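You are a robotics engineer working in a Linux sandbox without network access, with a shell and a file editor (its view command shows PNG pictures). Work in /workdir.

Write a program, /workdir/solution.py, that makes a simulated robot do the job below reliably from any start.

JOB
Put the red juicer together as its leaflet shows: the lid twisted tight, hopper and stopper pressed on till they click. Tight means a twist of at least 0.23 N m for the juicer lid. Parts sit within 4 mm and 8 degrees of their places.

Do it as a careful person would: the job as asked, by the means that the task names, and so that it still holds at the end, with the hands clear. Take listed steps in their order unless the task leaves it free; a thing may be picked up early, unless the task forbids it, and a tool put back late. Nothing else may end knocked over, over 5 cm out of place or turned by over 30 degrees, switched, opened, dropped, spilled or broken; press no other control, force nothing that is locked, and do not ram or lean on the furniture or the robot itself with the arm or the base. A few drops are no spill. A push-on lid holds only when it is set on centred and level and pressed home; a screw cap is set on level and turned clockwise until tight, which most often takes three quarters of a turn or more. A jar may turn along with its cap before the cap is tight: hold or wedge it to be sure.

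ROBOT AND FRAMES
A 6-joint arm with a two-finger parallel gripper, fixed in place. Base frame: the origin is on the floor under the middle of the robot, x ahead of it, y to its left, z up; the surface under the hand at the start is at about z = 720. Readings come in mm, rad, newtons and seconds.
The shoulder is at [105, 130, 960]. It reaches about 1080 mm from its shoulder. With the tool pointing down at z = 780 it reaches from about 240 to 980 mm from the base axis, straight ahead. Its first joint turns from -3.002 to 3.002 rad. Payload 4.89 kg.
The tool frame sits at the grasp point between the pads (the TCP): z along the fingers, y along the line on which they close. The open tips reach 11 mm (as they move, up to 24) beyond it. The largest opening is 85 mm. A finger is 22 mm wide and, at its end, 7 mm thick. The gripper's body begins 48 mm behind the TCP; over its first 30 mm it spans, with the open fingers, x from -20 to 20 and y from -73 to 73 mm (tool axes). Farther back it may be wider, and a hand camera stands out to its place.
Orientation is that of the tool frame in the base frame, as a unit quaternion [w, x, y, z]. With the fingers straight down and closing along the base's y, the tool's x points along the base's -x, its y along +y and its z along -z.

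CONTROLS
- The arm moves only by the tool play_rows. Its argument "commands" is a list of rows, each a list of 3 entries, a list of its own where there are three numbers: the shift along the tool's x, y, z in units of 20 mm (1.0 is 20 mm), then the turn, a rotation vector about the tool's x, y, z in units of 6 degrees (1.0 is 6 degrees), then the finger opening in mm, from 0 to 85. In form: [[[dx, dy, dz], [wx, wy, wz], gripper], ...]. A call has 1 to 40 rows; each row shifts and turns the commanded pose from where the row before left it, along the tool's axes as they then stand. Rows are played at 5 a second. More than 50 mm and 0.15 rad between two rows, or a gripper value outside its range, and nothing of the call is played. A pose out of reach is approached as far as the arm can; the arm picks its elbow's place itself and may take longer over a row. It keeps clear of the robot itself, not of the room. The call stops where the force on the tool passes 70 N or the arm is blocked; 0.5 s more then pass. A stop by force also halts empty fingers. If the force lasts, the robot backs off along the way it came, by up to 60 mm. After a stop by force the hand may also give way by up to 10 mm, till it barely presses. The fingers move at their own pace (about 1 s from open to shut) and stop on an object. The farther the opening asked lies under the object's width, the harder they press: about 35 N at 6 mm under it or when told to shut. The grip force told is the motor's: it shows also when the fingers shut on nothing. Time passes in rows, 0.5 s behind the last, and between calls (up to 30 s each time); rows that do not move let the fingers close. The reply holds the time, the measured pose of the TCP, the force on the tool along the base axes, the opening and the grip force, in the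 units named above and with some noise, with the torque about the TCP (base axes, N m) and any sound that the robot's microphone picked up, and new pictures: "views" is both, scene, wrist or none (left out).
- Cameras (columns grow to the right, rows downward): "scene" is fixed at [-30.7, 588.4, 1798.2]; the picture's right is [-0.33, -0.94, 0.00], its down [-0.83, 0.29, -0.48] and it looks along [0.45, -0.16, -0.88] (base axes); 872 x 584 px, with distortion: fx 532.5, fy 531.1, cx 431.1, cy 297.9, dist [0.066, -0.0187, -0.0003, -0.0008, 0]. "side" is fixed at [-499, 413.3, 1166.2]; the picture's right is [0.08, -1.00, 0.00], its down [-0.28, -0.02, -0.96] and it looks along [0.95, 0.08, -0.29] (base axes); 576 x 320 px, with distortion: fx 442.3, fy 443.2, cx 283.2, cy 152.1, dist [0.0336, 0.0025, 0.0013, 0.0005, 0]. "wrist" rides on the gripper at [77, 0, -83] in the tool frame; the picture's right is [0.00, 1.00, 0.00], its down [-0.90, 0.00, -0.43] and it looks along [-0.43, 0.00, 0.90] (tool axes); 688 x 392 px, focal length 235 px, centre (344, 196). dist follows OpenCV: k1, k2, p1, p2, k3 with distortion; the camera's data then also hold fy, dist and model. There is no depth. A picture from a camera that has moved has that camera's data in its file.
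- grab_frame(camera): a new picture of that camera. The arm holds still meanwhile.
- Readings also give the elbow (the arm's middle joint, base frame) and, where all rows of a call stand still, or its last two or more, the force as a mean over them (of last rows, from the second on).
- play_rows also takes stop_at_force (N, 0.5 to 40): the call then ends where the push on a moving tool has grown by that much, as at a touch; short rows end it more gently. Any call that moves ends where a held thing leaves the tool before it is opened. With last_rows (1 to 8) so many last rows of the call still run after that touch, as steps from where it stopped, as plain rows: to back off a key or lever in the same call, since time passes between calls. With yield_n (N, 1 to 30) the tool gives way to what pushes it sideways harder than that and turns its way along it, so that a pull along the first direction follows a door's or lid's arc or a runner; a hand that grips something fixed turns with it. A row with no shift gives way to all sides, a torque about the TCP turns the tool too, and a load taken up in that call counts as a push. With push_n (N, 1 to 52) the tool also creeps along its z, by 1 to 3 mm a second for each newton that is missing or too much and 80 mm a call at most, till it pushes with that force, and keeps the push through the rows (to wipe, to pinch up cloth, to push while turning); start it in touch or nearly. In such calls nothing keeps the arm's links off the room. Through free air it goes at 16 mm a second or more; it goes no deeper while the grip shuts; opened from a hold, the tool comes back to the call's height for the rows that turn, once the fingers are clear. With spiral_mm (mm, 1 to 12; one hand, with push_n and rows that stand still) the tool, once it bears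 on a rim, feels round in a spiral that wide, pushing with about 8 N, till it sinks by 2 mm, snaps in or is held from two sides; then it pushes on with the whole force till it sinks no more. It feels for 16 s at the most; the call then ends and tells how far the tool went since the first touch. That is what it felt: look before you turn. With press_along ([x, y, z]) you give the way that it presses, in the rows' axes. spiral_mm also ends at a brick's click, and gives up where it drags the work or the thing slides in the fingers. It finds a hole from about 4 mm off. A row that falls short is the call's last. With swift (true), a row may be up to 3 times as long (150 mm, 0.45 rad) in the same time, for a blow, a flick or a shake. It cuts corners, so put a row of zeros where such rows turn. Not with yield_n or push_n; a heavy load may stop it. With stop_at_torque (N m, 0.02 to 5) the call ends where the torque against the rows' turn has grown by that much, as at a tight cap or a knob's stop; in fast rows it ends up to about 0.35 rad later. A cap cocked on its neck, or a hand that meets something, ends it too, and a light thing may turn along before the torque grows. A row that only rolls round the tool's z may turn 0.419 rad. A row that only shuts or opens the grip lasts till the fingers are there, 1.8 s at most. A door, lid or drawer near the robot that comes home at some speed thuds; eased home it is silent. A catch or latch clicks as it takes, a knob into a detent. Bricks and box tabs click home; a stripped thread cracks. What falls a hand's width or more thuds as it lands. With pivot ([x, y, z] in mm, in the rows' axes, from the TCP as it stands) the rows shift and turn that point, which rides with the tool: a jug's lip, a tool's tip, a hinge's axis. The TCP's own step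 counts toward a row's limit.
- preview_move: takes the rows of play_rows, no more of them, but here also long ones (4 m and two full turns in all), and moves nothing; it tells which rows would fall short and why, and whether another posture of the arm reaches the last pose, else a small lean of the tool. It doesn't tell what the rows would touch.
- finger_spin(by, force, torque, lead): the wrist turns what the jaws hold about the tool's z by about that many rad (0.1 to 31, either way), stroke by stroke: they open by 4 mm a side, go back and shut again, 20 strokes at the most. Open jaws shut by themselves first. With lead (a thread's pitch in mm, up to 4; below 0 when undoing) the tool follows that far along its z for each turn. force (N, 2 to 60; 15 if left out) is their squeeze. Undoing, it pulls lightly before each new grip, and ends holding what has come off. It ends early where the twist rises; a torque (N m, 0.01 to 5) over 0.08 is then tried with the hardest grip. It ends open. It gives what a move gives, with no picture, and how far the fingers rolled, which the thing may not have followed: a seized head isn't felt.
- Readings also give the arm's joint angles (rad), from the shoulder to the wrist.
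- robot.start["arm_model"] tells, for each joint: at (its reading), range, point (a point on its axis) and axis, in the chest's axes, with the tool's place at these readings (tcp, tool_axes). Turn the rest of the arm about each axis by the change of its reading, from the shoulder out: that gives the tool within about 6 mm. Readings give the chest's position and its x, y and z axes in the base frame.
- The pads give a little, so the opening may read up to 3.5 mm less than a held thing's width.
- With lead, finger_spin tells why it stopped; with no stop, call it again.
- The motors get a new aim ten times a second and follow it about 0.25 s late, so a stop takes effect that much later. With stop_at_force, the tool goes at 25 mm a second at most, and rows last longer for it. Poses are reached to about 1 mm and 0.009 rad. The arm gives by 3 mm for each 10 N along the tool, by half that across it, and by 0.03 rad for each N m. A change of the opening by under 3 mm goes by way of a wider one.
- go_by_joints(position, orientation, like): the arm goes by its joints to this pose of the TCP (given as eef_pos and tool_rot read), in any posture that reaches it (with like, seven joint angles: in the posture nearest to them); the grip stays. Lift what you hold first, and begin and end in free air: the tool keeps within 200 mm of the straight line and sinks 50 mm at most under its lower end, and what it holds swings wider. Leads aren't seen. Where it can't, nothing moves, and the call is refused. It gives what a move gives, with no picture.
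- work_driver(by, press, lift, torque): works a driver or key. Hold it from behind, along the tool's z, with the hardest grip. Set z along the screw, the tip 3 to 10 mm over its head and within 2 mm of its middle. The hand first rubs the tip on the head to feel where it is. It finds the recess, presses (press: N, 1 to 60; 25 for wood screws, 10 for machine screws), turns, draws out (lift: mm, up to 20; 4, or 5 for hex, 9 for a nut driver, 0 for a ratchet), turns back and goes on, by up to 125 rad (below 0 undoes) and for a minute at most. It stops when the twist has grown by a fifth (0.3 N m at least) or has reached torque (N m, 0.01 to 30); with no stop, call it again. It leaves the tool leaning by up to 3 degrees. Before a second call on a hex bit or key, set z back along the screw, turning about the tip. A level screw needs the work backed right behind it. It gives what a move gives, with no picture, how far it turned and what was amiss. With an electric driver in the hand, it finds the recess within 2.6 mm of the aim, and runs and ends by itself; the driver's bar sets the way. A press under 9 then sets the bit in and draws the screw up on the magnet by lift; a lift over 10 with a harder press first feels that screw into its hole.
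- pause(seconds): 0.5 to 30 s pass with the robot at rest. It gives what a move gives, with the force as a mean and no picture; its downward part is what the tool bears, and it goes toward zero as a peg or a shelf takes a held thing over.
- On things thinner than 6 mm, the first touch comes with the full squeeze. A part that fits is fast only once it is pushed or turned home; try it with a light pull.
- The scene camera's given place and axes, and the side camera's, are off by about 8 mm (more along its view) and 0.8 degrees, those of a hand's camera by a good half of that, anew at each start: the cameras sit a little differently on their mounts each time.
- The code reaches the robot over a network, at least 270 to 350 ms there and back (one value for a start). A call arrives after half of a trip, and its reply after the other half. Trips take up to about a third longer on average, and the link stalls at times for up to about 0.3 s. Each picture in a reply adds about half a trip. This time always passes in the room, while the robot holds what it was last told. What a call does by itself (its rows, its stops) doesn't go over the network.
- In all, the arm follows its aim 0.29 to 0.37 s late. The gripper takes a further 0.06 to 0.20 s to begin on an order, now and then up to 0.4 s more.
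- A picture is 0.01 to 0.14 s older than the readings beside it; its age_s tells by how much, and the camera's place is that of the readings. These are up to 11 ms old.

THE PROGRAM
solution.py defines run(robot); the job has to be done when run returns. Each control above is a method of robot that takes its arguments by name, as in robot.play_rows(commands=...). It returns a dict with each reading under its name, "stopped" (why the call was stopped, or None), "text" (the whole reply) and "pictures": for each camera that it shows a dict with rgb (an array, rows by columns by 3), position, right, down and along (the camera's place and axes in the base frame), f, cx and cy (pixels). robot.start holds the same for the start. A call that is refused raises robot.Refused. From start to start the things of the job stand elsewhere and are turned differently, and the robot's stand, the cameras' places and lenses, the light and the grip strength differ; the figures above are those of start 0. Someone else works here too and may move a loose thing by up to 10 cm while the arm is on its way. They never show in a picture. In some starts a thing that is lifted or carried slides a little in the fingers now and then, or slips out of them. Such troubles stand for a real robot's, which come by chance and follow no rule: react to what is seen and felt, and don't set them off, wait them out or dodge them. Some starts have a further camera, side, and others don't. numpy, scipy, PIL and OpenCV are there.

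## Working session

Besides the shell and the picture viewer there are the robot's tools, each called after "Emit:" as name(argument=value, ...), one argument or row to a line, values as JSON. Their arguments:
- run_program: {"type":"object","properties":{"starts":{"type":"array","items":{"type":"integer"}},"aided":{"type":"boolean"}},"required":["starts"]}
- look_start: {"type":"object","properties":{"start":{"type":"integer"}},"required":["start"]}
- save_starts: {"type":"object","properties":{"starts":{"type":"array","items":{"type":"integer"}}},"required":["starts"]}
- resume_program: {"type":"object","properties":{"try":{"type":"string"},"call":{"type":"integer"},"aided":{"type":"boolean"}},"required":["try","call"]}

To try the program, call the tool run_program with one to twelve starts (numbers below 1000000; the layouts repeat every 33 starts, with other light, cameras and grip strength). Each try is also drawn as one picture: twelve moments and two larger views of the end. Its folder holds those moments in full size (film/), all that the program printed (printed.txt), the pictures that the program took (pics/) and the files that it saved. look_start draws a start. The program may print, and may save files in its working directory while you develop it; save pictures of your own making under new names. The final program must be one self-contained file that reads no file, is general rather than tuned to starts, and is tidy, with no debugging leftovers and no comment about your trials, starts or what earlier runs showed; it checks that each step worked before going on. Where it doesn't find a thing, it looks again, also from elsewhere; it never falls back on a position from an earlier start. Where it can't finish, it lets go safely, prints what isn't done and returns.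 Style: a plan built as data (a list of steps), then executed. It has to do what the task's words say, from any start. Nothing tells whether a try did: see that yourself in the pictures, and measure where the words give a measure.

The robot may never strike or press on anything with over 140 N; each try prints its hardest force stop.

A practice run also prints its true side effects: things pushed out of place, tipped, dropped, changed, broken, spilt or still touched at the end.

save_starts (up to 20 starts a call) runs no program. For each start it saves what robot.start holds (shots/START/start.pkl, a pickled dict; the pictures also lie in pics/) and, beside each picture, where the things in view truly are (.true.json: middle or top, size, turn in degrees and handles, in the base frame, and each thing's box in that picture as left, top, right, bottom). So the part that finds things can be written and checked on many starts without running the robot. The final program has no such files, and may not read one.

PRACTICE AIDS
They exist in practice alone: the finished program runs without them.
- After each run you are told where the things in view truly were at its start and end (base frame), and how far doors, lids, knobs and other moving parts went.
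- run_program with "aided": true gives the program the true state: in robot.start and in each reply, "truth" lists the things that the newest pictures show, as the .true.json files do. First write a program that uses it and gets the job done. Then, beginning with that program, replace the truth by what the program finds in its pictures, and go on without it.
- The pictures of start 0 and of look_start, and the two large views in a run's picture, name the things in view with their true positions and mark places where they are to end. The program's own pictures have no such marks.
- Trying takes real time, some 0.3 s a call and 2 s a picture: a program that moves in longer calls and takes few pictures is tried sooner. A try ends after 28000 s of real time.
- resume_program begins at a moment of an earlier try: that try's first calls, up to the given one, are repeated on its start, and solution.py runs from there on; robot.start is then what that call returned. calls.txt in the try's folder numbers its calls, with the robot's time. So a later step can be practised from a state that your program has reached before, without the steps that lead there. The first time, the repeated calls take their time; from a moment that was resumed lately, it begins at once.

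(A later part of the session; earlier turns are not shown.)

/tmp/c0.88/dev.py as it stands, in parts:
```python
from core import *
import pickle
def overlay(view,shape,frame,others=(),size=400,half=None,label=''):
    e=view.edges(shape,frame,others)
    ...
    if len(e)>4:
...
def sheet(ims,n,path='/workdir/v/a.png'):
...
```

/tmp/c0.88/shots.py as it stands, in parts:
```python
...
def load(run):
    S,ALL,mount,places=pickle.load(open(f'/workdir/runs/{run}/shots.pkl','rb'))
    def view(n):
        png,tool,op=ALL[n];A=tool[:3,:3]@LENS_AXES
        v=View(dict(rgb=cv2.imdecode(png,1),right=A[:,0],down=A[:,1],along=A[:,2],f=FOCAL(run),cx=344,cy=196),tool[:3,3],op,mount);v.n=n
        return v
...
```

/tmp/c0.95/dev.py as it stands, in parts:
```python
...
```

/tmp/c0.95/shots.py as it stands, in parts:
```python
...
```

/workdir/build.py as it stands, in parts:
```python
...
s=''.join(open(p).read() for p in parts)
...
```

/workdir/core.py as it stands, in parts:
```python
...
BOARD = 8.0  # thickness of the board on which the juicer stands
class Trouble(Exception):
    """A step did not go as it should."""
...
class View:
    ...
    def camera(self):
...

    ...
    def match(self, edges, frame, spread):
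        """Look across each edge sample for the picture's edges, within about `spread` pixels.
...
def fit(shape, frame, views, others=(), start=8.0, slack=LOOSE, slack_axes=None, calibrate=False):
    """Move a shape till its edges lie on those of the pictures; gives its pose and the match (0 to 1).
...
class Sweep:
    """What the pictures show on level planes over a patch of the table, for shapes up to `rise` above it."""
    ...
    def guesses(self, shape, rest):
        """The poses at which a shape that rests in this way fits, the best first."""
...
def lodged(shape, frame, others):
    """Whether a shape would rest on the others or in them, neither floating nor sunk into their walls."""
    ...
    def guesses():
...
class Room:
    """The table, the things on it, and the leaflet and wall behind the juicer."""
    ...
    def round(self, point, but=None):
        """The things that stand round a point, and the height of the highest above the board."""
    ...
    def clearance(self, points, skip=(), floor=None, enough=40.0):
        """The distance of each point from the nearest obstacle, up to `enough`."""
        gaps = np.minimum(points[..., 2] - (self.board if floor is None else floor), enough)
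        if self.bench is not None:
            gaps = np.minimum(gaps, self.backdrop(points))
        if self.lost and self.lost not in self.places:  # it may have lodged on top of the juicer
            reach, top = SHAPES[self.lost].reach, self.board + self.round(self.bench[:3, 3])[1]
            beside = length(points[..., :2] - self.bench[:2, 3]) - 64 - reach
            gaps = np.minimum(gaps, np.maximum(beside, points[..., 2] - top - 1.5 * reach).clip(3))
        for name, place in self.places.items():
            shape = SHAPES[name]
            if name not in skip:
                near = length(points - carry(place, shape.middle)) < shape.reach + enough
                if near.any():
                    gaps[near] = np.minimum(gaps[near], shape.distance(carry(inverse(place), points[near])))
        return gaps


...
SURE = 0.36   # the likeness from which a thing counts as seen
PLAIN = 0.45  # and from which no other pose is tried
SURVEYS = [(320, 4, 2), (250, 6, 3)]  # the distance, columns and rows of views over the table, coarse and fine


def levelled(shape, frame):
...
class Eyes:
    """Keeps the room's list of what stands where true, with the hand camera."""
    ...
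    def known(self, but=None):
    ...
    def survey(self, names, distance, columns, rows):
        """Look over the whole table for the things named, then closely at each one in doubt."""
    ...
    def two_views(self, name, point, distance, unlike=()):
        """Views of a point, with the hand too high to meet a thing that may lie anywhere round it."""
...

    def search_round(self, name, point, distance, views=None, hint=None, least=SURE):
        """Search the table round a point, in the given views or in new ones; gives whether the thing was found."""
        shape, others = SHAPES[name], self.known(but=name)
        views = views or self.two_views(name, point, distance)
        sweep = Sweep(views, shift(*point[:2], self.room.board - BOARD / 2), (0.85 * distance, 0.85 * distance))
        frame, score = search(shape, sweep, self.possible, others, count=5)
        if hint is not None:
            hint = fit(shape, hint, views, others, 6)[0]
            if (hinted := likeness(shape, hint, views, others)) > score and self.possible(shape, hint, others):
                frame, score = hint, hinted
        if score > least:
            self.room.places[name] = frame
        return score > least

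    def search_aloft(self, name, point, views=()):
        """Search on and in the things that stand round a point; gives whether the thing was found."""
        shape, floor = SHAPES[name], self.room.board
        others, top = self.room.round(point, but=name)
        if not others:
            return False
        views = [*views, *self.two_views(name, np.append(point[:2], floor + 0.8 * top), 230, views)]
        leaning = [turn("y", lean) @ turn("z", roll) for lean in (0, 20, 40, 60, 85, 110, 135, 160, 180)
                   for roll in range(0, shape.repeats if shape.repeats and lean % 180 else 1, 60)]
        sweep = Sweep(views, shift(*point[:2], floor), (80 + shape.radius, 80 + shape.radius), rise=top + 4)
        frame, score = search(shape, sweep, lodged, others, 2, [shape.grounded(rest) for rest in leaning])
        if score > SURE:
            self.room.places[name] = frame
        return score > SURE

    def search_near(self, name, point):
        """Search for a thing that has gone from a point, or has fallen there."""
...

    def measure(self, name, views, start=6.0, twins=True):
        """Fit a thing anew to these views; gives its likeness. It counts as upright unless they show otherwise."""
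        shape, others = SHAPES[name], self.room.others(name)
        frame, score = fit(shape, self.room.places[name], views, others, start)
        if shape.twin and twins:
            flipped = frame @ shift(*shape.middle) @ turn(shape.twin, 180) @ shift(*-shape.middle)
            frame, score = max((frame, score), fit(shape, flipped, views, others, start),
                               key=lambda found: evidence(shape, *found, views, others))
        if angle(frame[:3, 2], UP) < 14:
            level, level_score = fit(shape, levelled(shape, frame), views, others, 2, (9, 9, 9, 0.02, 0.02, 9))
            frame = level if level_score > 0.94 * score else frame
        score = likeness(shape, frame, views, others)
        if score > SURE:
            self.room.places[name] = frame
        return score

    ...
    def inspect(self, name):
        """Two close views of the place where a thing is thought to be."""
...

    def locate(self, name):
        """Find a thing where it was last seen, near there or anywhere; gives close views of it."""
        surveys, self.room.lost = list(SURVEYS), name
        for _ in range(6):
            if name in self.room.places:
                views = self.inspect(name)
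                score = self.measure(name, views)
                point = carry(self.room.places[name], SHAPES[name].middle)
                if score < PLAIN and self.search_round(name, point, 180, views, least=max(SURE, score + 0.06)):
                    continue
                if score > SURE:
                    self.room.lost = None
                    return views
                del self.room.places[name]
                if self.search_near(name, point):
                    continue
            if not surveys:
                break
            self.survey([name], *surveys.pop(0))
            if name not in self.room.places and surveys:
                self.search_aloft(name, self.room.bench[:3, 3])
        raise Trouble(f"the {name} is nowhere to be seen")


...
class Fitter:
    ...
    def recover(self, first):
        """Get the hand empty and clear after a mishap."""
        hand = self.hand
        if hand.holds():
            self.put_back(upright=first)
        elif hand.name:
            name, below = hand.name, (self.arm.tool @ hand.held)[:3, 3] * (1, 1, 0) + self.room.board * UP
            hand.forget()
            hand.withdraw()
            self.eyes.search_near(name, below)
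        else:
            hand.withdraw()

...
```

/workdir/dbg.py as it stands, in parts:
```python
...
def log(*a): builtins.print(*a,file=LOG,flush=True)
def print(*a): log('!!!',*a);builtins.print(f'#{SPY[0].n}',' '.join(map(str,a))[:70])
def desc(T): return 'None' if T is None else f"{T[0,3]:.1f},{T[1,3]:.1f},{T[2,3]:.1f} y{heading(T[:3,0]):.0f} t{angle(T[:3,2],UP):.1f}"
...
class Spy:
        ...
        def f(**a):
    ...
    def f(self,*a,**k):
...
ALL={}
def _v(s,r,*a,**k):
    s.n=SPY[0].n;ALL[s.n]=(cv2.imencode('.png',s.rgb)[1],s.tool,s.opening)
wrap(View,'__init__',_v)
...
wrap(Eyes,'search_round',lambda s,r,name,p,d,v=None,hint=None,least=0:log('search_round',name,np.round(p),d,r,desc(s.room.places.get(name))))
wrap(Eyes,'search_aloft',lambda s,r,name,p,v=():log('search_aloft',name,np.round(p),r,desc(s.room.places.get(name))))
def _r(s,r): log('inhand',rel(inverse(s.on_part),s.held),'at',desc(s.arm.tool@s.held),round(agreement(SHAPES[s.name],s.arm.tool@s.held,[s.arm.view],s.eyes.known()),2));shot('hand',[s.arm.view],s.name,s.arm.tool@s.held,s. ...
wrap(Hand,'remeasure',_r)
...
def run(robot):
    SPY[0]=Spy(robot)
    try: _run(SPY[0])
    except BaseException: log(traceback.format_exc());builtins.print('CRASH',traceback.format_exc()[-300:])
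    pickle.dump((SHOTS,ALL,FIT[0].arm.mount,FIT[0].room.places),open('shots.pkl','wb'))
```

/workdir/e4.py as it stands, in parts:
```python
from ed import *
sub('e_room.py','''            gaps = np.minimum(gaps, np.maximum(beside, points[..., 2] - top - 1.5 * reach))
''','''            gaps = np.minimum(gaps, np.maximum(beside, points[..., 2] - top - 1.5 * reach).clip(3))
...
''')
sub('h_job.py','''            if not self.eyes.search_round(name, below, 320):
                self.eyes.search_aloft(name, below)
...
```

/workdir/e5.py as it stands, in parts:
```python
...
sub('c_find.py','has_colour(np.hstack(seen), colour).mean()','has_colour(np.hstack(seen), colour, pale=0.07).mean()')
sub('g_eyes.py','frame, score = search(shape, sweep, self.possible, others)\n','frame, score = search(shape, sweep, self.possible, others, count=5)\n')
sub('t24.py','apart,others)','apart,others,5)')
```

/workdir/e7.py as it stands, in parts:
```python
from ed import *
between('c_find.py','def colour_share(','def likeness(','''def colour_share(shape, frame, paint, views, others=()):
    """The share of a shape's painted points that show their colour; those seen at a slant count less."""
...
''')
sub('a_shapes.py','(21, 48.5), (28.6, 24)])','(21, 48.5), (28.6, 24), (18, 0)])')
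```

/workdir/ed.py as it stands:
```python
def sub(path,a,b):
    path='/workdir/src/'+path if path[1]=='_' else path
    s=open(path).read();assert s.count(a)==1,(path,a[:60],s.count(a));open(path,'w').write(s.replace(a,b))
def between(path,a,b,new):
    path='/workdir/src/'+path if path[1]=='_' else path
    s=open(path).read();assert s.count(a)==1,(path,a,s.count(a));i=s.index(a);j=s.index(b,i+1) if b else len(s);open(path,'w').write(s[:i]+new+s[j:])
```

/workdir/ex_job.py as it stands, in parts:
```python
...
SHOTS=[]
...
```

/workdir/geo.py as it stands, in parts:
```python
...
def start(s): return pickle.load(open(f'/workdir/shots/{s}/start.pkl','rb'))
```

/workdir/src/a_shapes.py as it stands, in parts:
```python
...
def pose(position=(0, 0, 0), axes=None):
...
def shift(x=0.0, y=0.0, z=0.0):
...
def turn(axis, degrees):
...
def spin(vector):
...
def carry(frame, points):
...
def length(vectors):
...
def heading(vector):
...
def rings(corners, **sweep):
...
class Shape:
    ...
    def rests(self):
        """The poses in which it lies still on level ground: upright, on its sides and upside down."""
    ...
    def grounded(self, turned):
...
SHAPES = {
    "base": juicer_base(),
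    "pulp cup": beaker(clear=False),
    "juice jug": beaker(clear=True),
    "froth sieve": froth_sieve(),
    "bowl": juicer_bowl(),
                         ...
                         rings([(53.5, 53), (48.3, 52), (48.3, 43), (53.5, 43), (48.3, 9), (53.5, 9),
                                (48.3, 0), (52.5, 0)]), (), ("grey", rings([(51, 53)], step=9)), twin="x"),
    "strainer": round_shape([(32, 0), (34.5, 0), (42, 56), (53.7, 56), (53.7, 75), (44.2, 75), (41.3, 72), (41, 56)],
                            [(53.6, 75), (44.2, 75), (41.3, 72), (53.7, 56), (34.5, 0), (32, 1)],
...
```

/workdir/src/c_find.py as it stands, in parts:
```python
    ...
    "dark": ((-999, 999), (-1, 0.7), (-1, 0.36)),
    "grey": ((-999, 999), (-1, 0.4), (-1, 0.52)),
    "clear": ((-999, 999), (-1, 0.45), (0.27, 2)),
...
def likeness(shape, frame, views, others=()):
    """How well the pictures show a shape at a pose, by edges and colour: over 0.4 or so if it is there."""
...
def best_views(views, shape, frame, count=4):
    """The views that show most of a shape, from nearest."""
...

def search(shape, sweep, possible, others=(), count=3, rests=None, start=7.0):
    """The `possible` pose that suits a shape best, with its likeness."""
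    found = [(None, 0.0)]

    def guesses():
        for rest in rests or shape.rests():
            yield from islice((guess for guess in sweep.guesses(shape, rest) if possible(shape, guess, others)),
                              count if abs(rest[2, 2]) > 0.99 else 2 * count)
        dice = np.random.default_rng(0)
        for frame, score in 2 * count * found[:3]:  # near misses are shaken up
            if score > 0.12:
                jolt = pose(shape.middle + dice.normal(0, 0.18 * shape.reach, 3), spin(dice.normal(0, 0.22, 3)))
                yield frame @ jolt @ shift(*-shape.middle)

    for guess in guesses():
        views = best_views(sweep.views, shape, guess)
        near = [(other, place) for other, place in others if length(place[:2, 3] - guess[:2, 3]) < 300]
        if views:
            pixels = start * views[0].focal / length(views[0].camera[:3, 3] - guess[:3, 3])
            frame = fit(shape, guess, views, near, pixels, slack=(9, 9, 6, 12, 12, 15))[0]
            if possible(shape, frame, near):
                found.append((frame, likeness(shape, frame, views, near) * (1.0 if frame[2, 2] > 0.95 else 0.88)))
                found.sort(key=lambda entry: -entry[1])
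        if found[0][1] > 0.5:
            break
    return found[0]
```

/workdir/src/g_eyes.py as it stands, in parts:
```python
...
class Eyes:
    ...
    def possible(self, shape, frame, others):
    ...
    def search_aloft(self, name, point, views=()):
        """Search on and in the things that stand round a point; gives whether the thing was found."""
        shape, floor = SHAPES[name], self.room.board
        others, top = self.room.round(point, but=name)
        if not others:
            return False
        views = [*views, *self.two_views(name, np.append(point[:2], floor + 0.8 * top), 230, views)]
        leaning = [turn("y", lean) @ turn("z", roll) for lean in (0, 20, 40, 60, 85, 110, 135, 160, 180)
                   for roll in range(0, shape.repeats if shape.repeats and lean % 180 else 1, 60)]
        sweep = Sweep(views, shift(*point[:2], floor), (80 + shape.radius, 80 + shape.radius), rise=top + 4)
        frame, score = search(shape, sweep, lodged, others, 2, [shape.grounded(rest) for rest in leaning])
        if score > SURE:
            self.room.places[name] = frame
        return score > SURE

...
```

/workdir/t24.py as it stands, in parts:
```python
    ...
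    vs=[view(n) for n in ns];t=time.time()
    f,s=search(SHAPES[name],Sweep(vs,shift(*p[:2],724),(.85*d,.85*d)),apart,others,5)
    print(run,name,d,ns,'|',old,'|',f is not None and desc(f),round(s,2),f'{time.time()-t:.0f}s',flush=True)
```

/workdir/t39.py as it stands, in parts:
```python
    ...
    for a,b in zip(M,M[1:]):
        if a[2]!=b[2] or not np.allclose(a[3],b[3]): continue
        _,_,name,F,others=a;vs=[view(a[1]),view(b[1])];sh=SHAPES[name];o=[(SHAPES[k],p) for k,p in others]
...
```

```bash
cd /workdir; grep -n -B3 -A14 '#127 ' runs/020_start119/log.txt | cut -c1-170; python3 shots.py 020_start119 'wiper frame:m' 400 4 120 135; grep -h 'measure wiper' runs/01[6-9]*/log.txt runs/020*/log.txt | awk '{print $NF, ($4 ~ /,8[5-9][0-9]\./)}' | sort -n | head -30 | tr '\n' ';'
```

```text
212-lowered [-0.8,0.1,17.4]r[0.3,-0.0,0.1]
213-  #125 play3  [633.0,531.2,954.4]F[-1.2,0.2,0.7] w16.0
214-  #126 play1 stop12 [633.5,533.2,999.4]F[0.1,0.0,-0.2] w16.0
215:  #127 play3P  [688.1,515.1,980.3]F[-1.2,-0.7,-0.7] w85.1
216-  #128 play16P  [676.3,509.5,980.6]F[0.0,-0.2,-2.0] w85.1
217-measure wiper frame 677.9,507.6,867.3 y-44 t0.0 0.24
218-search_round wiper frame [678. 508. 894.] 180 False 677.9,507.6,867.3 y-44 t0.0
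219-  #129 play4P  [646.8,544.1,1080.9]F[-1.0,-0.5,-0.2] w85.1
220-  #130 play15P  [652.5,464.8,1081.2]F[0.2,-0.4,-0.4] w85.1
221-search_round wiper frame [678. 508. 894.] 300 False None
222-  #131 play4P  [665.0,491.5,1033.8]F[-0.4,0.7,0.3] w85.1
223-  #132 play17P  [697.5,505.1,1033.3]F[0.1,0.0,-0.3] w85.1
224-search_aloft wiper frame [678. 508. 894.] True 677.4,507.4,919.4 y-180 t178.6
225-  #133 play5P  [680.0,507.0,979.8]F[-0.3,0.0,0.5] w85.1
226-  #134 play15P  [676.2,505.7,980.6]F[0.2,-0.3,-0.6] w85.1
227-measure wiper frame 677.0,508.6,867.4 y180 t0.0 0.44
228-search_round wiper frame [677. 509. 894.] 180 False 677.0,508.6,867.4 y180 t0.0
229-SITS wiper frame True [-1.3  0.1  0.2] tilt 0.0 yaw -135.8 click False
0.24 1;0.38 1;0.41 1;0.44 1;0.44 1;0.48 1;0.48 1;0.51 0;0.51 1;0.52 0;0.52 1;0.53 1;0.53 1;0.53 1;0.54 0;0.54 0;0.54 0;0.54 1;0.54 1;0.55 0;0.55 0;0.55 1;0.55 1;0.55 1;0.55 1;0.56 0;0.56 1;0.56 1;0.56 1;0.56 1;
```

View /workdir/v/a.png

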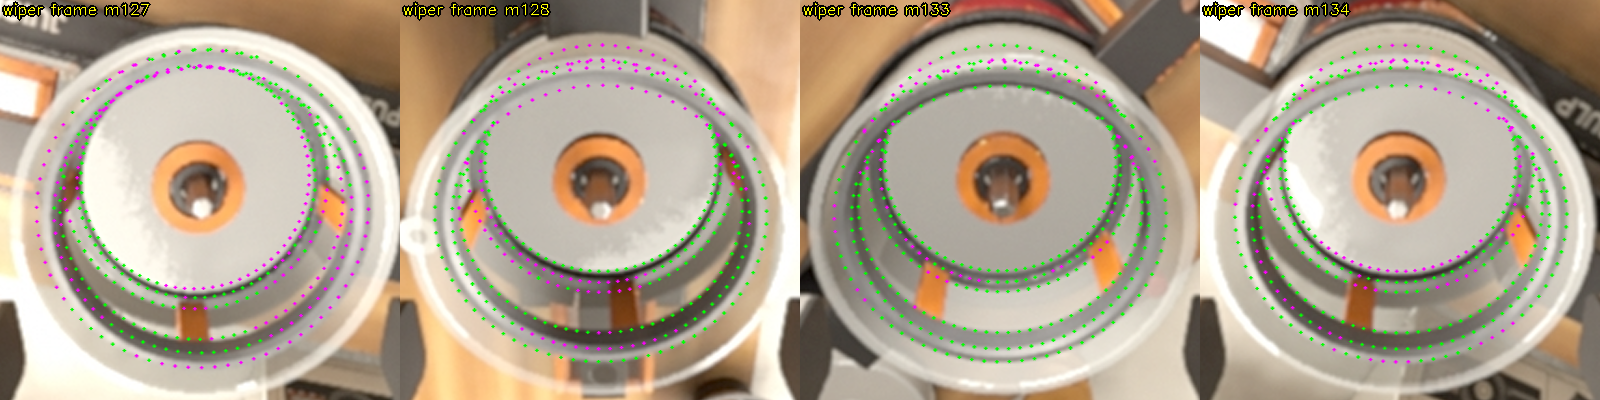

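```bash
cd /workdir; cat > e8.py <<'E'
from ed import *
sub('a_shapes.py','''(48.3, 0), (52.5, 0)]), (), ("grey", rings([(51, 53)], step=9)), twin="x"),''','''(48.3, 0), (52.5, 0)]), (),
                         ("grey", rings([(51, 53), (51, 0), (48.2, 48), (48.2, 4)], step=9)), twin="x"),''')
sub('c_find.py','(-1, 0.4), (-1, 0.52))','(-1, 0.4), (-1, 0.6))')
E
PYTHONPATH=. python3 e8.py; python3 build.py dbg.py; sed -i "s/if a\[2\]!=b\[2\] or/if a[2]!=b[2] or a[2] not in sys.argv[1] or/" t39.py; timeout 550 python3 t39.py 'wiper frame' & cat > t40.py <<'E'
"""aloft regression"""
import shots,sys,re,glob,time
from dev import *
class P: pass
cases=[]
for path in sorted(glob.glob('runs/01[5-9]_*/log.txt')+glob.glob('runs/02*/log.txt')):
    run=path.split('/')[1];pics=[]
    for l in open(path):
        m=re.match(r'  #(\d+) play\d+P',l)
        if m: pics.append(int(m[1]))
        m=re.match(r'search_aloft (.*) \[(.*)\] (True|False) (.*)',l)
        if m and (m[3]=='True' or run=='020_start112' or sys.argv[2]=='all'): cases.append((run,m[1],np.array(m[2].split(),float),pics[-4:],m[4]))
k=int(sys.argv[1])
for run,name,p,ns,old in cases[k::2] if k<2 else cases:
    try: S,ALL,view,mount,places=shots.load(run)
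    except Exception: continue
    x=[x for x in S if x[1]<=ns[-1]][-1];room=Room();room.places={k:q for k,q in x[4]+[(x[2],x[3])] if k!=name};room.bench=places['base']
    pil=P();pil.arm=None;pil.room=room;e=Eyes(pil);vs=[view(n) for n in ns];e.two_views=lambda *a:vs[2:]
    t=time.time();r=e.search_aloft(name,p,vs[:2]);f=room.places.get(name)
    print(run,name,ns,'|',old,'|',r and (desc(f),round(likeness(SHAPES[name],f,vs,e.known(name)),2)),f'{time.time()-t:.0f}s',flush=True)
E
timeout 550 python3 t40.py 2 true; wait
```

```text
015_start50 pulp cup [25, 26, 27, 28] | 587.2,399.0,743.2 y155 t10.3 | ('587.0,398.2,742.6 y155.0 t9.6', np.float64(0.59)) 5s
015_start60 auger [154, 155, 156, 157] | 533.0,575.4,879.3 y0 t0.7 | ('533.0,575.3,879.2 y0.0 t0.7', np.float64(0.52)) 1s
015_start60 auger [195, 196, 197, 198] | 537.0,580.5,894.4 y-1 t14.9 | ('533.3,575.5,894.9 y36.0 t20.8', np.float64(0.56)) 20s
017_start80 froth sieve [57, 58, 59, 60] | 654.5,395.2,820.6 y136 t8.0 | ('655.6,396.0,821.5 y135.2 t12.7', np.float64(0.69)) 4s
wiper frame 138 [0.4  0.7  0.78 0.93] ('020_start119', 127)
flip 71 [0.4  0.42 0.47 0.56] ('016_start70', 0)
018_start85 pulp cup [29, 30, 31, 32] | 535.4,434.3,800.0 y135 t92.8 | ('552.5,493.2,750.6 y-75.9 t74.0', np.float64(0.44)) 85s
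018_start92 froth sieve [56, 57, 58, 59] | 580.9,390.8,814.6 y136 t0.7 | ('580.7,390.9,814.2 y136.3 t0.3', np.float64(0.7)) 4s
018_start94 hub seal [106, 107, 108, 109] | 591.7,507.0,884.1 y-160 t57.3 | ('591.7,506.9,884.4 y-145.3 t57.6', np.float64(0.56)) 13s
020_start111 froth sieve [56, 57, 58, 59] | 659.2,469.0,821.0 y135 t10.9 | ('659.2,469.1,820.9 y135.0 t11.8', np.float64(0.68)) 4s
020_start112 strainer [113, 114, 115, 116] | None | False 59s
020_start119 wiper frame [129, 130, 131, 132] | 677.4,507.4,919.4 y-180 t178.6 | ('677.3,508.7,867.6 y-0.0 t0.8', np.float64(0.55)) 1s
```

```bash
cd /workdir; grep -A8 'search_aloft pulp' runs/018_start85/log.txt | cut -c1-150; cat > t41.py <<'E'
import shots,sys,time
from dev import *
S,ALL,view,mount,places=shots.load('020_start112')
sh=SHAPES['strainer'];name='strainer';T=pickle.load(open('/tmp/f.pkl','rb'))
room=Room();room.places={k:p for k,p in places.items() if k!=name}
point=np.array([578,468,728.]);others,top=room.round(point)
vs=[view(n) for n in (113,114,115,116)]
print('true',carry(T,sh.middle).round(),heading(T[:3,2]).round())
t=time.time();sw=Sweep(vs,shift(578,468,728),(134,134),top+4);print(time.time()-t)
for lean in (40,60):
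    t=time.time();G=list(sw.guesses(sh,sh.grounded(turn('y',lean))));print(lean,time.time()-t)
    for i,g in enumerate(G[:300]):
        d=length(carry(g,sh.middle)-carry(T,sh.middle))
        if i<5 or d<20: print(i,carry(g,sh.middle).round(),heading(g[:3,2]).round(),lodged(sh,g,others),round(fit(sh,g,vs,others,10,slack=(9,9,6,12,12,15))[1],2) if i<40 else '')
E
python3 t41.py
```

```text
search_aloft pulp cup [553. 445. 761.] True 535.4,434.3,800.0 y135 t92.8
  #33 play7P  [570.9,487.6,921.6]F[-0.7,1.1,-0.7] w85.4
  #34 play31P  [570.1,458.6,889.1]F[-0.4,-0.4,0.1] w85.4
measure pulp cup 535.4,434.3,800.0 y135 t92.8 0.27
search_round pulp cup [567. 465. 798.] 180 False 535.4,434.3,800.0 y135 t92.8
  #35 play5P  [582.5,414.6,1040.6]F[-1.0,-0.2,0.1] w85.4
  #36 play17P  [515.3,476.8,1039.8]F[-0.5,0.0,0.9] w85.4
search_round pulp cup [567. 465. 798.] 300 True 419.5,631.2,814.0 y-42 t170.6
  #37 play11P  [406.3,634.2,861.1]F[-0.2,0.0,-0.1] w85.4
true [579. 468. 946.] 153.0
0.48720693588256836
40 5.525861501693726
0 [576. 476. 931.] 162.0 True 0.36
1 [548. 466. 891.] 0.0 False 0.16
2 [614. 492. 803.] -144.0 False 0.26
3 [502. 564. 787.] -108.0 True 0.23
4 [606. 484. 843.] -144.0 False 0.21
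60 4.6683008670806885
0 [586. 466. 928.] 162.0 True 0.21
1 [568. 470. 944.] 162.0 True 0.22
2 [582. 470. 904.] 180.0 True 0.16
3 [510. 556. 776.] -144.0 True 0.2
4 [486. 532. 776.] 54.0 True 0.17
```

```bash
cd /workdir; cat > t42.py <<'E'
import shots,sys,time
from dev import *
S,ALL,view,mount,places=shots.load('020_start112')
sh=SHAPES['strainer'];name='strainer';T=pickle.load(open('/tmp/f.pkl','rb'))
room=Room();room.places={k:p for k,p in places.items() if k!=name}
point=np.array([578,468,728.]);others,top=room.round(point)
vs=[view(n) for n in (113,114,115,116)]
print([round(length(v.camera[:3,3]-carry(T,sh.middle))) for v in vs])
rng=np.random.default_rng(0)
G=[T@pose(sh.middle+rng.normal(0,6,3),spin(rng.normal(0,.14,3)))@shift(*-sh.middle) for _ in range(12)]
def two(g,a,b,slack):
    g=fit(sh,g,vs,others,a,slack=slack)[0];return fit(sh,g,vs,others,b,slack=slack)
A=(9,9,6,12,12,15)
for label,f in {'10':lambda g:fit(sh,g,vs,others,10,slack=A),'18':lambda g:fit(sh,g,vs,others,18,slack=A),'10 loose':lambda g:fit(sh,g,vs,others,10),'10+10':lambda g:two(g,10,10,A),'5':lambda g:fit(sh,g,vs,others,5,slack=A)}.items():
    t=time.time();print(label,[round(float(f(g)[1]),2) for g in G],round(time.time()-t))
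E
python3 t42.py
```

```text
[238, 238, 218, 218]
10 [0.5, 0.23, 0.14, 0.5, 0.5, 0.5, 0.26, 0.21, 0.22, 0.25, 0.51, 0.23] 5
18 [0.5, 0.5, 0.5, 0.5, 0.5, 0.5, 0.5, 0.5, 0.5, 0.51, 0.5, 0.22] 6
10 loose [0.51, 0.23, 0.14, 0.5, 0.5, 0.5, 0.26, 0.21, 0.22, 0.24, 0.51, 0.22] 5
10+10 [0.5, 0.5, 0.15, 0.5, 0.5, 0.5, 0.5, 0.22, 0.22, 0.51, 0.5, 0.23] 11
5 [0.5, 0.22, 0.15, 0.31, 0.5, 0.5, 0.2, 0.18, 0.22, 0.22, 0.25, 0.17] 4
```

```bash
cd /workdir; cat > e9.py <<'E'
from ed import *
between('c_find.py','def search(','','''def search(shape, sweep, possible, others=(), count=3, rests=None, start=7.0):
    """The `possible` pose that suits a shape best, with its likeness. Guesses may be off by `start` mm."""
    found = [(None, 0.0)]

    def guesses():
        for rest in rests or shape.rests():
            ranked = (guess for guess in sweep.guesses(shape, rest) if possible(shape, guess, others))
            yield from ((guess, start) for guess in islice(ranked, count if abs(rest[2, 2]) > 0.99 else 2 * count))
        dice = np.random.default_rng(0)
        for frame, score in count * found[:5]:  # near misses are shaken up
            if score > 0.12:
                jolt = pose(shape.middle + dice.normal(0, 0.15 * shape.reach, 3), spin(dice.normal(0, 0.2, 3)))
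                yield frame @ jolt @ shift(*-shape.middle), max(start, 0.25 * shape.reach)

    for guess, error in guesses():
        views = best_views(sweep.views, shape, guess)
        near = [(other, place) for other, place in others if length(place[:2, 3] - guess[:2, 3]) < 300]
        if views:
            pixels = error * views[0].focal / length(views[0].camera[:3, 3] - guess[:3, 3])
            frame = fit(shape, guess, views, near, pixels, slack=(9, 9, 6, 12, 12, 15))[0]
            if possible(shape, frame, near):
                found.append((frame, likeness(shape, frame, views, near) * (1.0 if frame[2, 2] > 0.95 else 0.88)))
                found.sort(key=lambda entry: -entry[1])
        if found[0][1] > 0.5:
            break
    return found[0]
''')
sub('g_eyes.py','''        frame, score = search(shape, sweep, lodged, others, 2, [shape.grounded(rest) for rest in leaning])
''','''        rests = [shape.grounded(rest) for rest in leaning]
        frame, score = search(shape, sweep, lodged, others, 2, rests, start=5 + 0.15 * shape.reach)
''')
E
PYTHONPATH=. python3 e9.py; python3 build.py dbg.py; (timeout 570 python3 t40.py 0 true & timeout 570 python3 t40.py 1 true; wait)
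```

```text
015_start60 auger [154, 155, 156, 157] | 533.0,575.4,879.3 y0 t0.7 | ('533.0,575.4,879.1 y0.0 t0.8', np.float64(0.52)) 1s
015_start50 pulp cup [25, 26, 27, 28] | 587.2,399.0,743.2 y155 t10.3 | ('587.0,398.4,742.7 y155.1 t9.7', np.float64(0.59)) 5s
017_start80 froth sieve [57, 58, 59, 60] | 654.5,395.2,820.6 y136 t8.0 | ('655.6,396.0,821.5 y135.2 t12.7', np.float64(0.69)) 4s
018_start92 froth sieve [56, 57, 58, 59] | 580.9,390.8,814.6 y136 t0.7 | ('580.7,390.9,814.2 y136.3 t0.3', np.float64(0.7)) 4s
020_start111 froth sieve [56, 57, 58, 59] | 659.2,469.0,821.0 y135 t10.9 | ('659.2,469.1,820.9 y135.0 t11.9', np.float64(0.68)) 4s
020_start119 wiper frame [129, 130, 131, 132] | 677.4,507.4,919.4 y-180 t178.6 | ('677.3,508.7,867.6 y-0.0 t0.7', np.float64(0.56)) 2s
015_start60 auger [195, 196, 197, 198] | 537.0,580.5,894.4 y-1 t14.9 | ('533.3,575.5,895.0 y36.0 t20.7', np.float64(0.56)) 20s
018_start85 pulp cup [29, 30, 31, 32] | 535.4,434.3,800.0 y135 t92.8 | ('541.1,474.7,732.7 y41.2 t73.8', np.float64(0.5)) 89s
018_start94 hub seal [106, 107, 108, 109] | 591.7,507.0,884.1 y-160 t57.3 | ('591.7,507.0,884.4 y-148.2 t57.5', np.float64(0.56)) 14s
020_start112 strainer [113, 114, 115, 116] | None | ('605.9,454.6,923.7 y163.3 t53.4', np.float64(0.5)) 63s
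```

```bash
cd /workdir; (timeout 570 python3 t24.py 0 > /tmp/new0.txt & timeout 570 python3 t24.py 1 > /tmp/new1.txt; wait); for k in 0 1; do paste -d' ' <(cut -d'|' -f1,3 /tmp/old$k.txt) <(cut -d'|' -f3 /tmp/new$k.txt); done | awk '{n=NF; d=$(n-1)-$(n-6); if (d>0.02||d<-0.02) print}' | cut -c1-170; cat /tmp/new?.txt | awk '{s+=$NF} END {print s/NR}'
```

```text
012_start10 juice jug 320 [60, 61] | 684.9,334.4,824.4 y179.4 t168.5 0.63 8s  686.1,351.3,738.6 y-0.4 t10.4 0.73 5s
016_start67 stopper 200 [237, 238] | 612.8,259.4,737.9 y-46.7 t90.5 0.41 1s  613.1,259.7,737.9 y50.5 t90.3 0.43 1s
017_start79 auger 320 [138, 139] | 367.5,275.9,771.3 y-17.9 t128.2 0.59 3s  367.5,275.9,771.3 y-17.9 t128.2 0.65 1s
018_start85 pulp cup 320 [25, 26] | 523.2,412.7,756.9 y86.1 t85.2 0.52 4s  522.8,413.1,757.0 y94.7 t85.0 0.49 7s
016_start67 stopper 200 [261, 262] | 612.9,259.8,737.7 y143.1 t89.9 0.42 1s  612.9,259.9,737.9 y-133.1 t89.6 0.44 2s
016_start67 stopper 200 [304, 305] | 612.7,259.5,737.8 y-46.4 t90.6 0.44 1s  612.8,259.8,737.9 y-130.5 t89.8 0.47 1s
016_start71 pusher 200 [16, 17] | 452.7,365.0,737.5 y-144.8 t86.7 0.43 1s  452.0,365.7,737.3 y-92.2 t86.5 0.46 1s
2awk: cmd. line:1: (FILENAME=- FNR=39) fatal: attempt to access field -1
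```

```bash
cd /workdir; awk '/#23 /{f=1} f' runs/018_start85/log.txt | head -24 | cut -c1-140; cat > t43.py <<'E'
import shots,sys,time
from dev import *
S,ALL,view,mount,places=shots.load('018_start85')
sheet([view(n).rgb[...,::-1] for n in (25,27,29,31,32,35)],2)
E
python3 t43.py
```

```text
  #23 play28P  [418.9,623.5,846.0]F[-0.4,-0.3,0.5] w0.0 stopped in row 28: the held thing left the tool
!!! the arm was stopped on its way (stopped in row 28: the held thing left the tool; the commanded pose is now the measured one)
  #24 play1 stop12 [420.3,625.4,891.9]F[-0.2,0.0,-0.5] w0.0
  #25 play6P  [371.7,661.9,1041.3]F[-0.6,-0.3,0.1] w85.4
  #26 play17P  [407.7,562.3,1041.9]F[0.3,0.2,0.3] w85.4
search_round pulp cup [419. 623. 728.] 320 True 523.1,412.9,756.9 y91 t84.9
===== pulp cup
  #27 play11P  [553.4,437.9,852.7]F[0.3,0.3,0.1] w85.4
  #28 play10P  [581.7,462.2,847.2]F[0.7,-0.3,-1.0] w85.4
measure pulp cup 523.1,412.9,756.9 y91 t84.9 0.14
search_round pulp cup [553. 445. 761.] 180 False 523.1,412.9,756.9 y91 t84.9
  #29 play7P  [590.3,408.6,1041.7]F[-0.6,0.7,-0.4] w85.4
  #30 play17P  [502.1,430.5,1041.1]F[0.1,0.1,0.5] w85.4
search_round pulp cup [553. 445. 761.] 300 False None
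  #31 play2P  [531.3,438.6,1041.0]F[0.1,0.6,-0.1] w85.4
  #32 play17P  [557.8,468.1,1041.4]F[-0.7,-0.1,-0.3] w85.4
search_aloft pulp cup [553. 445. 761.] True 535.4,434.3,800.0 y135 t92.8
  #33 play7P  [570.9,487.6,921.6]F[-0.7,1.1,-0.7] w85.4
  #34 play31P  [570.1,458.6,889.1]F[-0.4,-0.4,0.1] w85.4
measure pulp cup 535.4,434.3,800.0 y135 t92.8 0.27
search_round pulp cup [567. 465. 798.] 180 False 535.4,434.3,800.0 y135 t92.8
  #35 play5P  [582.5,414.6,1040.6]F[-1.0,-0.2,0.1] w85.4
  #36 play17P  [515.3,476.8,1039.8]F[-0.5,0.0,0.9] w85.4
search_round pulp cup [567. 465. 798.] 300 True 419.5,631.2,814.0 y-42 t170.6
```

View /workdir/v/a.png

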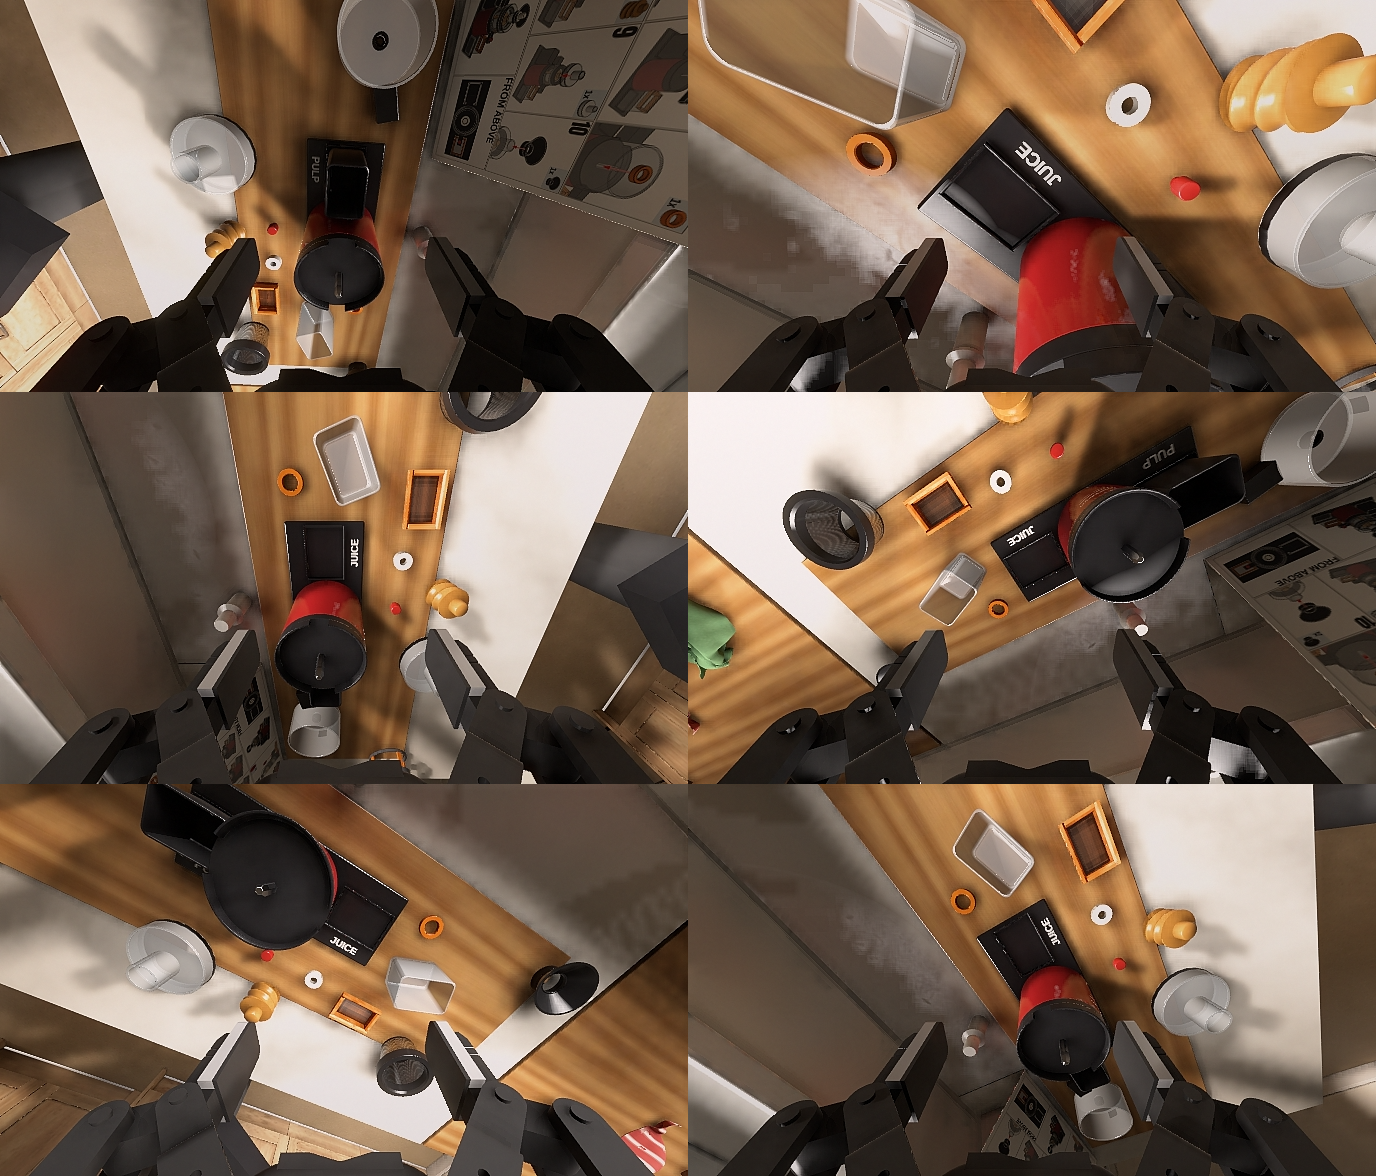

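```bash
cd /workdir; cat > e10.py <<'E'
from ed import *
between('g_eyes.py','    def search_round(self','    def measure(','''    def search_round(self, name, point, distance, views=None, hint=None, least=SURE):
        """Search the table round a point, in the given views or in new ones; gives whether the thing was found."""
        shape, others = SHAPES[name], self.known(but=name)
        views = views or self.two_views(name, point, distance)
        sweep = Sweep(views, shift(*point[:2], self.room.board - BOARD / 2), [0.85 * distance] * 2, rise=16)
        frame, score = search(shape, sweep, self.possible, others, count=5)
        if hint is not None:
            hint = fit(shape, hint, views, others, 6)[0]
            if (hinted := likeness(shape, hint, views, others)) > score and self.possible(shape, hint, others):
                frame, score = hint, hinted
        if score > least:
            self.room.places[name] = frame
        return score > least

    def search_aloft(self, name, point, views=()):
        """Search on and in the things that stand round a point."""
        shape, floor = SHAPES[name], self.room.board
        others, top = self.room.round(point, but=name)
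        if others:
            views = [*views, *self.two_views(name, np.append(point[:2], floor + 0.8 * top), 230, views)]
            rests = [shape.grounded(turn("y", lean) @ turn("z", roll)) for lean in LEANS
                     for roll in range(0, shape.repeats if shape.repeats and lean % 180 else 1, 60)]
            sweep = Sweep(views, shift(*point[:2], floor), [80 + shape.radius] * 2, rise=top + 4)
            frame, score = search(shape, sweep, lodged, others, 2, rests, start=5 + 0.15 * shape.reach)
            if score > SURE:
                self.room.places[name] = frame

''')
sub('g_eyes.py','coarse and fine\n','coarse and fine\nLEANS = (0, 20, 40, 60, 85, 110, 135, 160, 180)  # that are tried for a part which has fallen onto other things\n')
between('g_eyes.py','    def locate(self','','''    def confirm(self, name):
        """Close views that show a thing at its place or just beside it; if there are none, the place is forgotten."""
        for _ in range(4 * (name in self.room.places)):
            views = self.inspect(name)
            score = self.measure(name, views)
            point = carry(self.room.places[name], SHAPES[name].middle)
            if score > PLAIN or not self.search_round(name, point, 180, views, least=max(SURE, score + 0.06)):
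                if score > SURE:
                    return views
                break
        self.room.places.pop(name, None)
        return None

    def searches(self, name, point):
        """Ever wider searches for a thing that has gone from a point or has fallen there."""
        if point is not None:
            views = self.two_views(name, point, 310)
            yield self.search_round(name, point, 310, views)
            yield self.search_aloft(name, point, views)
        yield self.survey([name], *SURVEYS[0])
        yield self.search_aloft(name, self.room.bench[:3, 3])
        yield self.survey([name], *SURVEYS[1])

    def locate(self, name, point=None):
        """Find a thing where it was last seen, near there or anywhere; gives close views of it."""
        if name in self.room.places:
            point = carry(self.room.places[name], SHAPES[name].middle)
            if views := self.confirm(name):
                return views
        self.room.lost = name
        for _ in self.searches(name, point):
            if self.confirm(name):
                self.room.lost = None
                views = self.inspect(name)
                self.measure(name, views)
                return views
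        raise Trouble(f"the {name} is nowhere to be seen")
''')
sub('e_room.py','''        if self.lost and self.lost not in self.places:  # it may have lodged on top of the juicer
            reach, top = SHAPES[self.lost].reach, self.board + self.round(self.bench[:3, 3])[1]
''','''        if self.lost:  # it may have lodged on top of the juicer
            reach, top = SHAPES[self.lost].reach, self.board + self.round(self.bench[:3, 3], but=self.lost)[1]
''')
sub('h_job.py','self.eyes.search_near(name, below)','self.eyes.locate(name, below)')
sub('t24.py',"(.85*d,.85*d)),apart","(.85*d,.85*d),16),apart")
sub('t40.py',"r=e.search_aloft(name,p,vs[:2]);f=room.places.get(name)","e.search_aloft(name,p,vs[:2]);f=room.places.get(name);r=f is not None")
sub('dbg.py',"np.round(p),r,desc(s.room.places.get(name))))\ndef _r","np.round(p),name in s.room.places,desc(s.room.places.get(name))))\ndef _r")
E
PYTHONPATH=. python3 e10.py; python3 build.py dbg.py; awk 'length>120' core.py; cp /tmp/new0.txt /tmp/old0.txt; cp /tmp/new1.txt /tmp/old1.txt;  (timeout 570 python3 t24.py 0 > /tmp/new0.txt & timeout 570 python3 t24.py 1 > /tmp/new1.txt; wait); for k in 0 1; do paste -d' ' <(cut -d'|' -f1,3 /tmp/old$k.txt) <(cut -d'|' -f3 /tmp/new$k.txt); done | awk '{n=NF; d=$(n-1)-$(n-6); if (d>0.02||d<-0.02) print}' | cut -c1-170; cat /tmp/new?.txt | awk '{s+=$NF} END {print s/NR}'
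```

```text
016_start67 stopper 300 [284, 285] | 613.7,259.7,736.7 y-36.1 t90.7 0.41 1s  592.1,273.5,726.1 y168.2 t97.7 0.31 3s
018_start85 pulp cup 320 [25, 26] | 522.8,413.1,757.0 y94.7 t85.0 0.49 7s  420.6,623.6,738.2 y134.6 t1.1 0.61 2s
2.46154
```

```bash
cd /workdir; cat > e11.py <<'E'
from ed import *
sub('g_eyes.py','[0.85 * distance] * 2, rise=16)','[0.85 * distance] * 2, 0.3 * shape.reach)')
sub('t24.py',"(.85*d,.85*d),16),apart","(.85*d,.85*d),.3*SHAPES[name].reach),apart")
E
PYTHONPATH=. python3 e11.py; python3 build.py dbg.py; awk 'length>120' core.py; cat > t44.py <<'E'
"""survey offline"""
import shots,sys,re,time,resource
from dev import *
class P: pass
for run in sys.argv[1:]:
    S,ALL,view,mount,places=shots.load(run)
    L=open(f'runs/{run}/log.txt').read().split('\n');i=[k for k,l in enumerate(L) if l.startswith('calibrate True')][0]
    ns=[int(re.match(r'  #(\d+)',l)[1]) for l in L[i+1:i+12] if re.match(r'  #\d+ play\d+P',l)][:8]
    old={m[0]:m[1:] for m in re.findall(r'(?:\) |; )([a-z ]+) ([\d.-]+),([\d.-]+),',[l for l in L if l.startswith('survey')][0])}
    room=Room();b=places['base'];room.places={'base':b};room.bench=b if b[:2,1]@b[:2,3]>0 else b@turn('z',180)
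    pil=P();pil.arm=None;pil.room=room;e=Eyes(pil);vs=[view(n) for n in ns];it=iter(vs);pil.look_at=lambda *a,**k:next(it)
    def sr(name,p,d,hint=None):
        sh=SHAPES[name];ok=name in old and length(hint[:2,3]-np.array(old[name],float))<15
        print('   doubt',name,desc(hint),round(likeness(sh,hint,best_views(vs,sh,hint),e.known()),2),ok)
        if ok: room.places[name]=hint
        return ok
    e.search_round=sr;t=time.time()
    e.survey([n for n in SHAPES if n!='base'],*SURVEYS[0])
    print(run,f'{time.time()-t:.0f}s',resource.getrusage(0).ru_maxrss//1024,'MB',[(n,desc(room.places[n]) if n in room.places else None) for n in old if n not in room.places or length(room.places[n][:2,3]-np.array(old[n],float))>4],flush=True)
E
(timeout 570 python3 t44.py 019_start100 020_start109 020_start110 020_start111 020_start112 020_start113 > /tmp/a.txt &  timeout 570 python3 t44.py 020_start114 020_start115 020_start116 020_start117 020_start118 020_start119 > /tmp/b.txt; wait); cat /tmp/a.txt /tmp/b.txt
```

```text
   doubt pusher 399.1,392.3,729.5 y-29.3 t72.3 0.29 False
   doubt pusher 893.8,404.3,736.0 y132.2 t88.7 0.26 False
   doubt pusher 433.8,397.8,743.1 y-43.2 t90.4 0.37 False
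   doubt juice jug 605.0,193.1,816.6 y-168.5 t172.0 0.45 True
019_start100 43s 307 MB []
020_start109 20s 422 MB []
   doubt pusher 743.2,523.9,737.8 y44.9 t85.5 0.56 True
020_start110 22s 422 MB []
020_start111 22s 422 MB []
   doubt lid 233.5,525.5,727.3 y-45.0 t0.4 0.44 True
020_start112 35s 422 MB []
020_start113 20s 422 MB []
020_start114 25s 335 MB []
020_start115 21s 363 MB []
020_start116 20s 366 MB []
020_start117 19s 377 MB []
020_start118 22s 377 MB []
   doubt pusher 359.7,507.8,737.6 y-88.2 t86.0 0.43 True
020_start119 31s 377 MB []
```

```bash
cd /workdir; grep -o 'pics/[0-9a-z_.]*' -r runs/020_start110/printed.txt runs/020_start110/calls.txt | head -3; grep -rh "pics/" runs/00[1-3]*/printed.txt runs/00[1-3]*/log.txt 2>/dev/null | head -3; python3 - <<'E'
import pickle,glob
f=sorted(glob.glob('shots/*/start.pkl'))[0];s=pickle.load(open(f,'rb'));print(s['text'][-400:]);print({k:v for k,v in s['pictures']['wrist'].items() if k!='rgb'})
E
du -sh runs; df -h . | tail -1
```

```text
t: 0.0
eef_pos: [635.9, -58.8, 1113.8]
tool_rot: [0.0, 0.0, 1.0, 0.0]
wrist_force: [-0.1, 0.7, 0.1]
torque: [0.0, 0.0, 0.01]
gripper_width: 85.0
grasp_force: 0.1
joint angles: [-0.335, 0.169, 0.0, 1.459, 1.63, 1.571, -0.335]
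elbow: [128.7, -17.5, 1378.2]
chest position: [-0.0, -0.1, 960.0]
chest axes: [[1.0, 0.0, 0.0], [0.0, 1.0, 0.0], [0.0, 0.0, 1.0]]
{'position': array([ 558.1,  -58.7, 1198.3]), 'right': array([ 1.e-04,  1.e+00, -8.e-04]), 'down': array([9.028e-01, 3.000e-04, 4.301e-01]), 'along': array([ 4.301e-01, -8.000e-04, -9.028e-01]), 'f': 235.2, 'cx': 344.0, 'cy': 196.0, 'age_s': 0.02}
11G	runs
/dev/vda        252G   13G   69G  16% /
```

```bash
cd /workdir; cat > e12.py <<'E'
from ed import *
sub('dbg.py',"    s.n=SPY[0].n;ALL[s.n]=(cv2.imencode('.png',s.rgb)[1],s.tool,s.opening)","    s.n=SPY[0].n;pickle.dump((s.n,(cv2.imencode('.png',s.rgb)[1],s.tool,s.opening)),VF);VF.flush()")
sub('dbg.py',"ALL={}\n","ALL={};VF=open('views.pkl','wb');import resource\n")
sub('dbg.py',"    pickle.dump((SHOTS,ALL,","    log('MEM',resource.getrusage(0).ru_maxrss//1024,'CPU',round(time.process_time()))\n    pickle.dump((SHOTS,ALL,")
sub('shots.py',"    def view(n):","""    if not ALL:
        f=open(f'/workdir/runs/{run}/views.pkl','rb')
        while True:
            try: n,x=pickle.load(f);ALL[n]=x
            except EOFError: break
    def view(n):""")
E
PYTHONPATH=. python3 e12.py; python3 build.py dbg.py; rm -rf runs/00*/pics runs/01[01]*/pics; python3 -m pyflakes core.py 2>&1 | head
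```

```text
python3.13: No module named pyflakes
```

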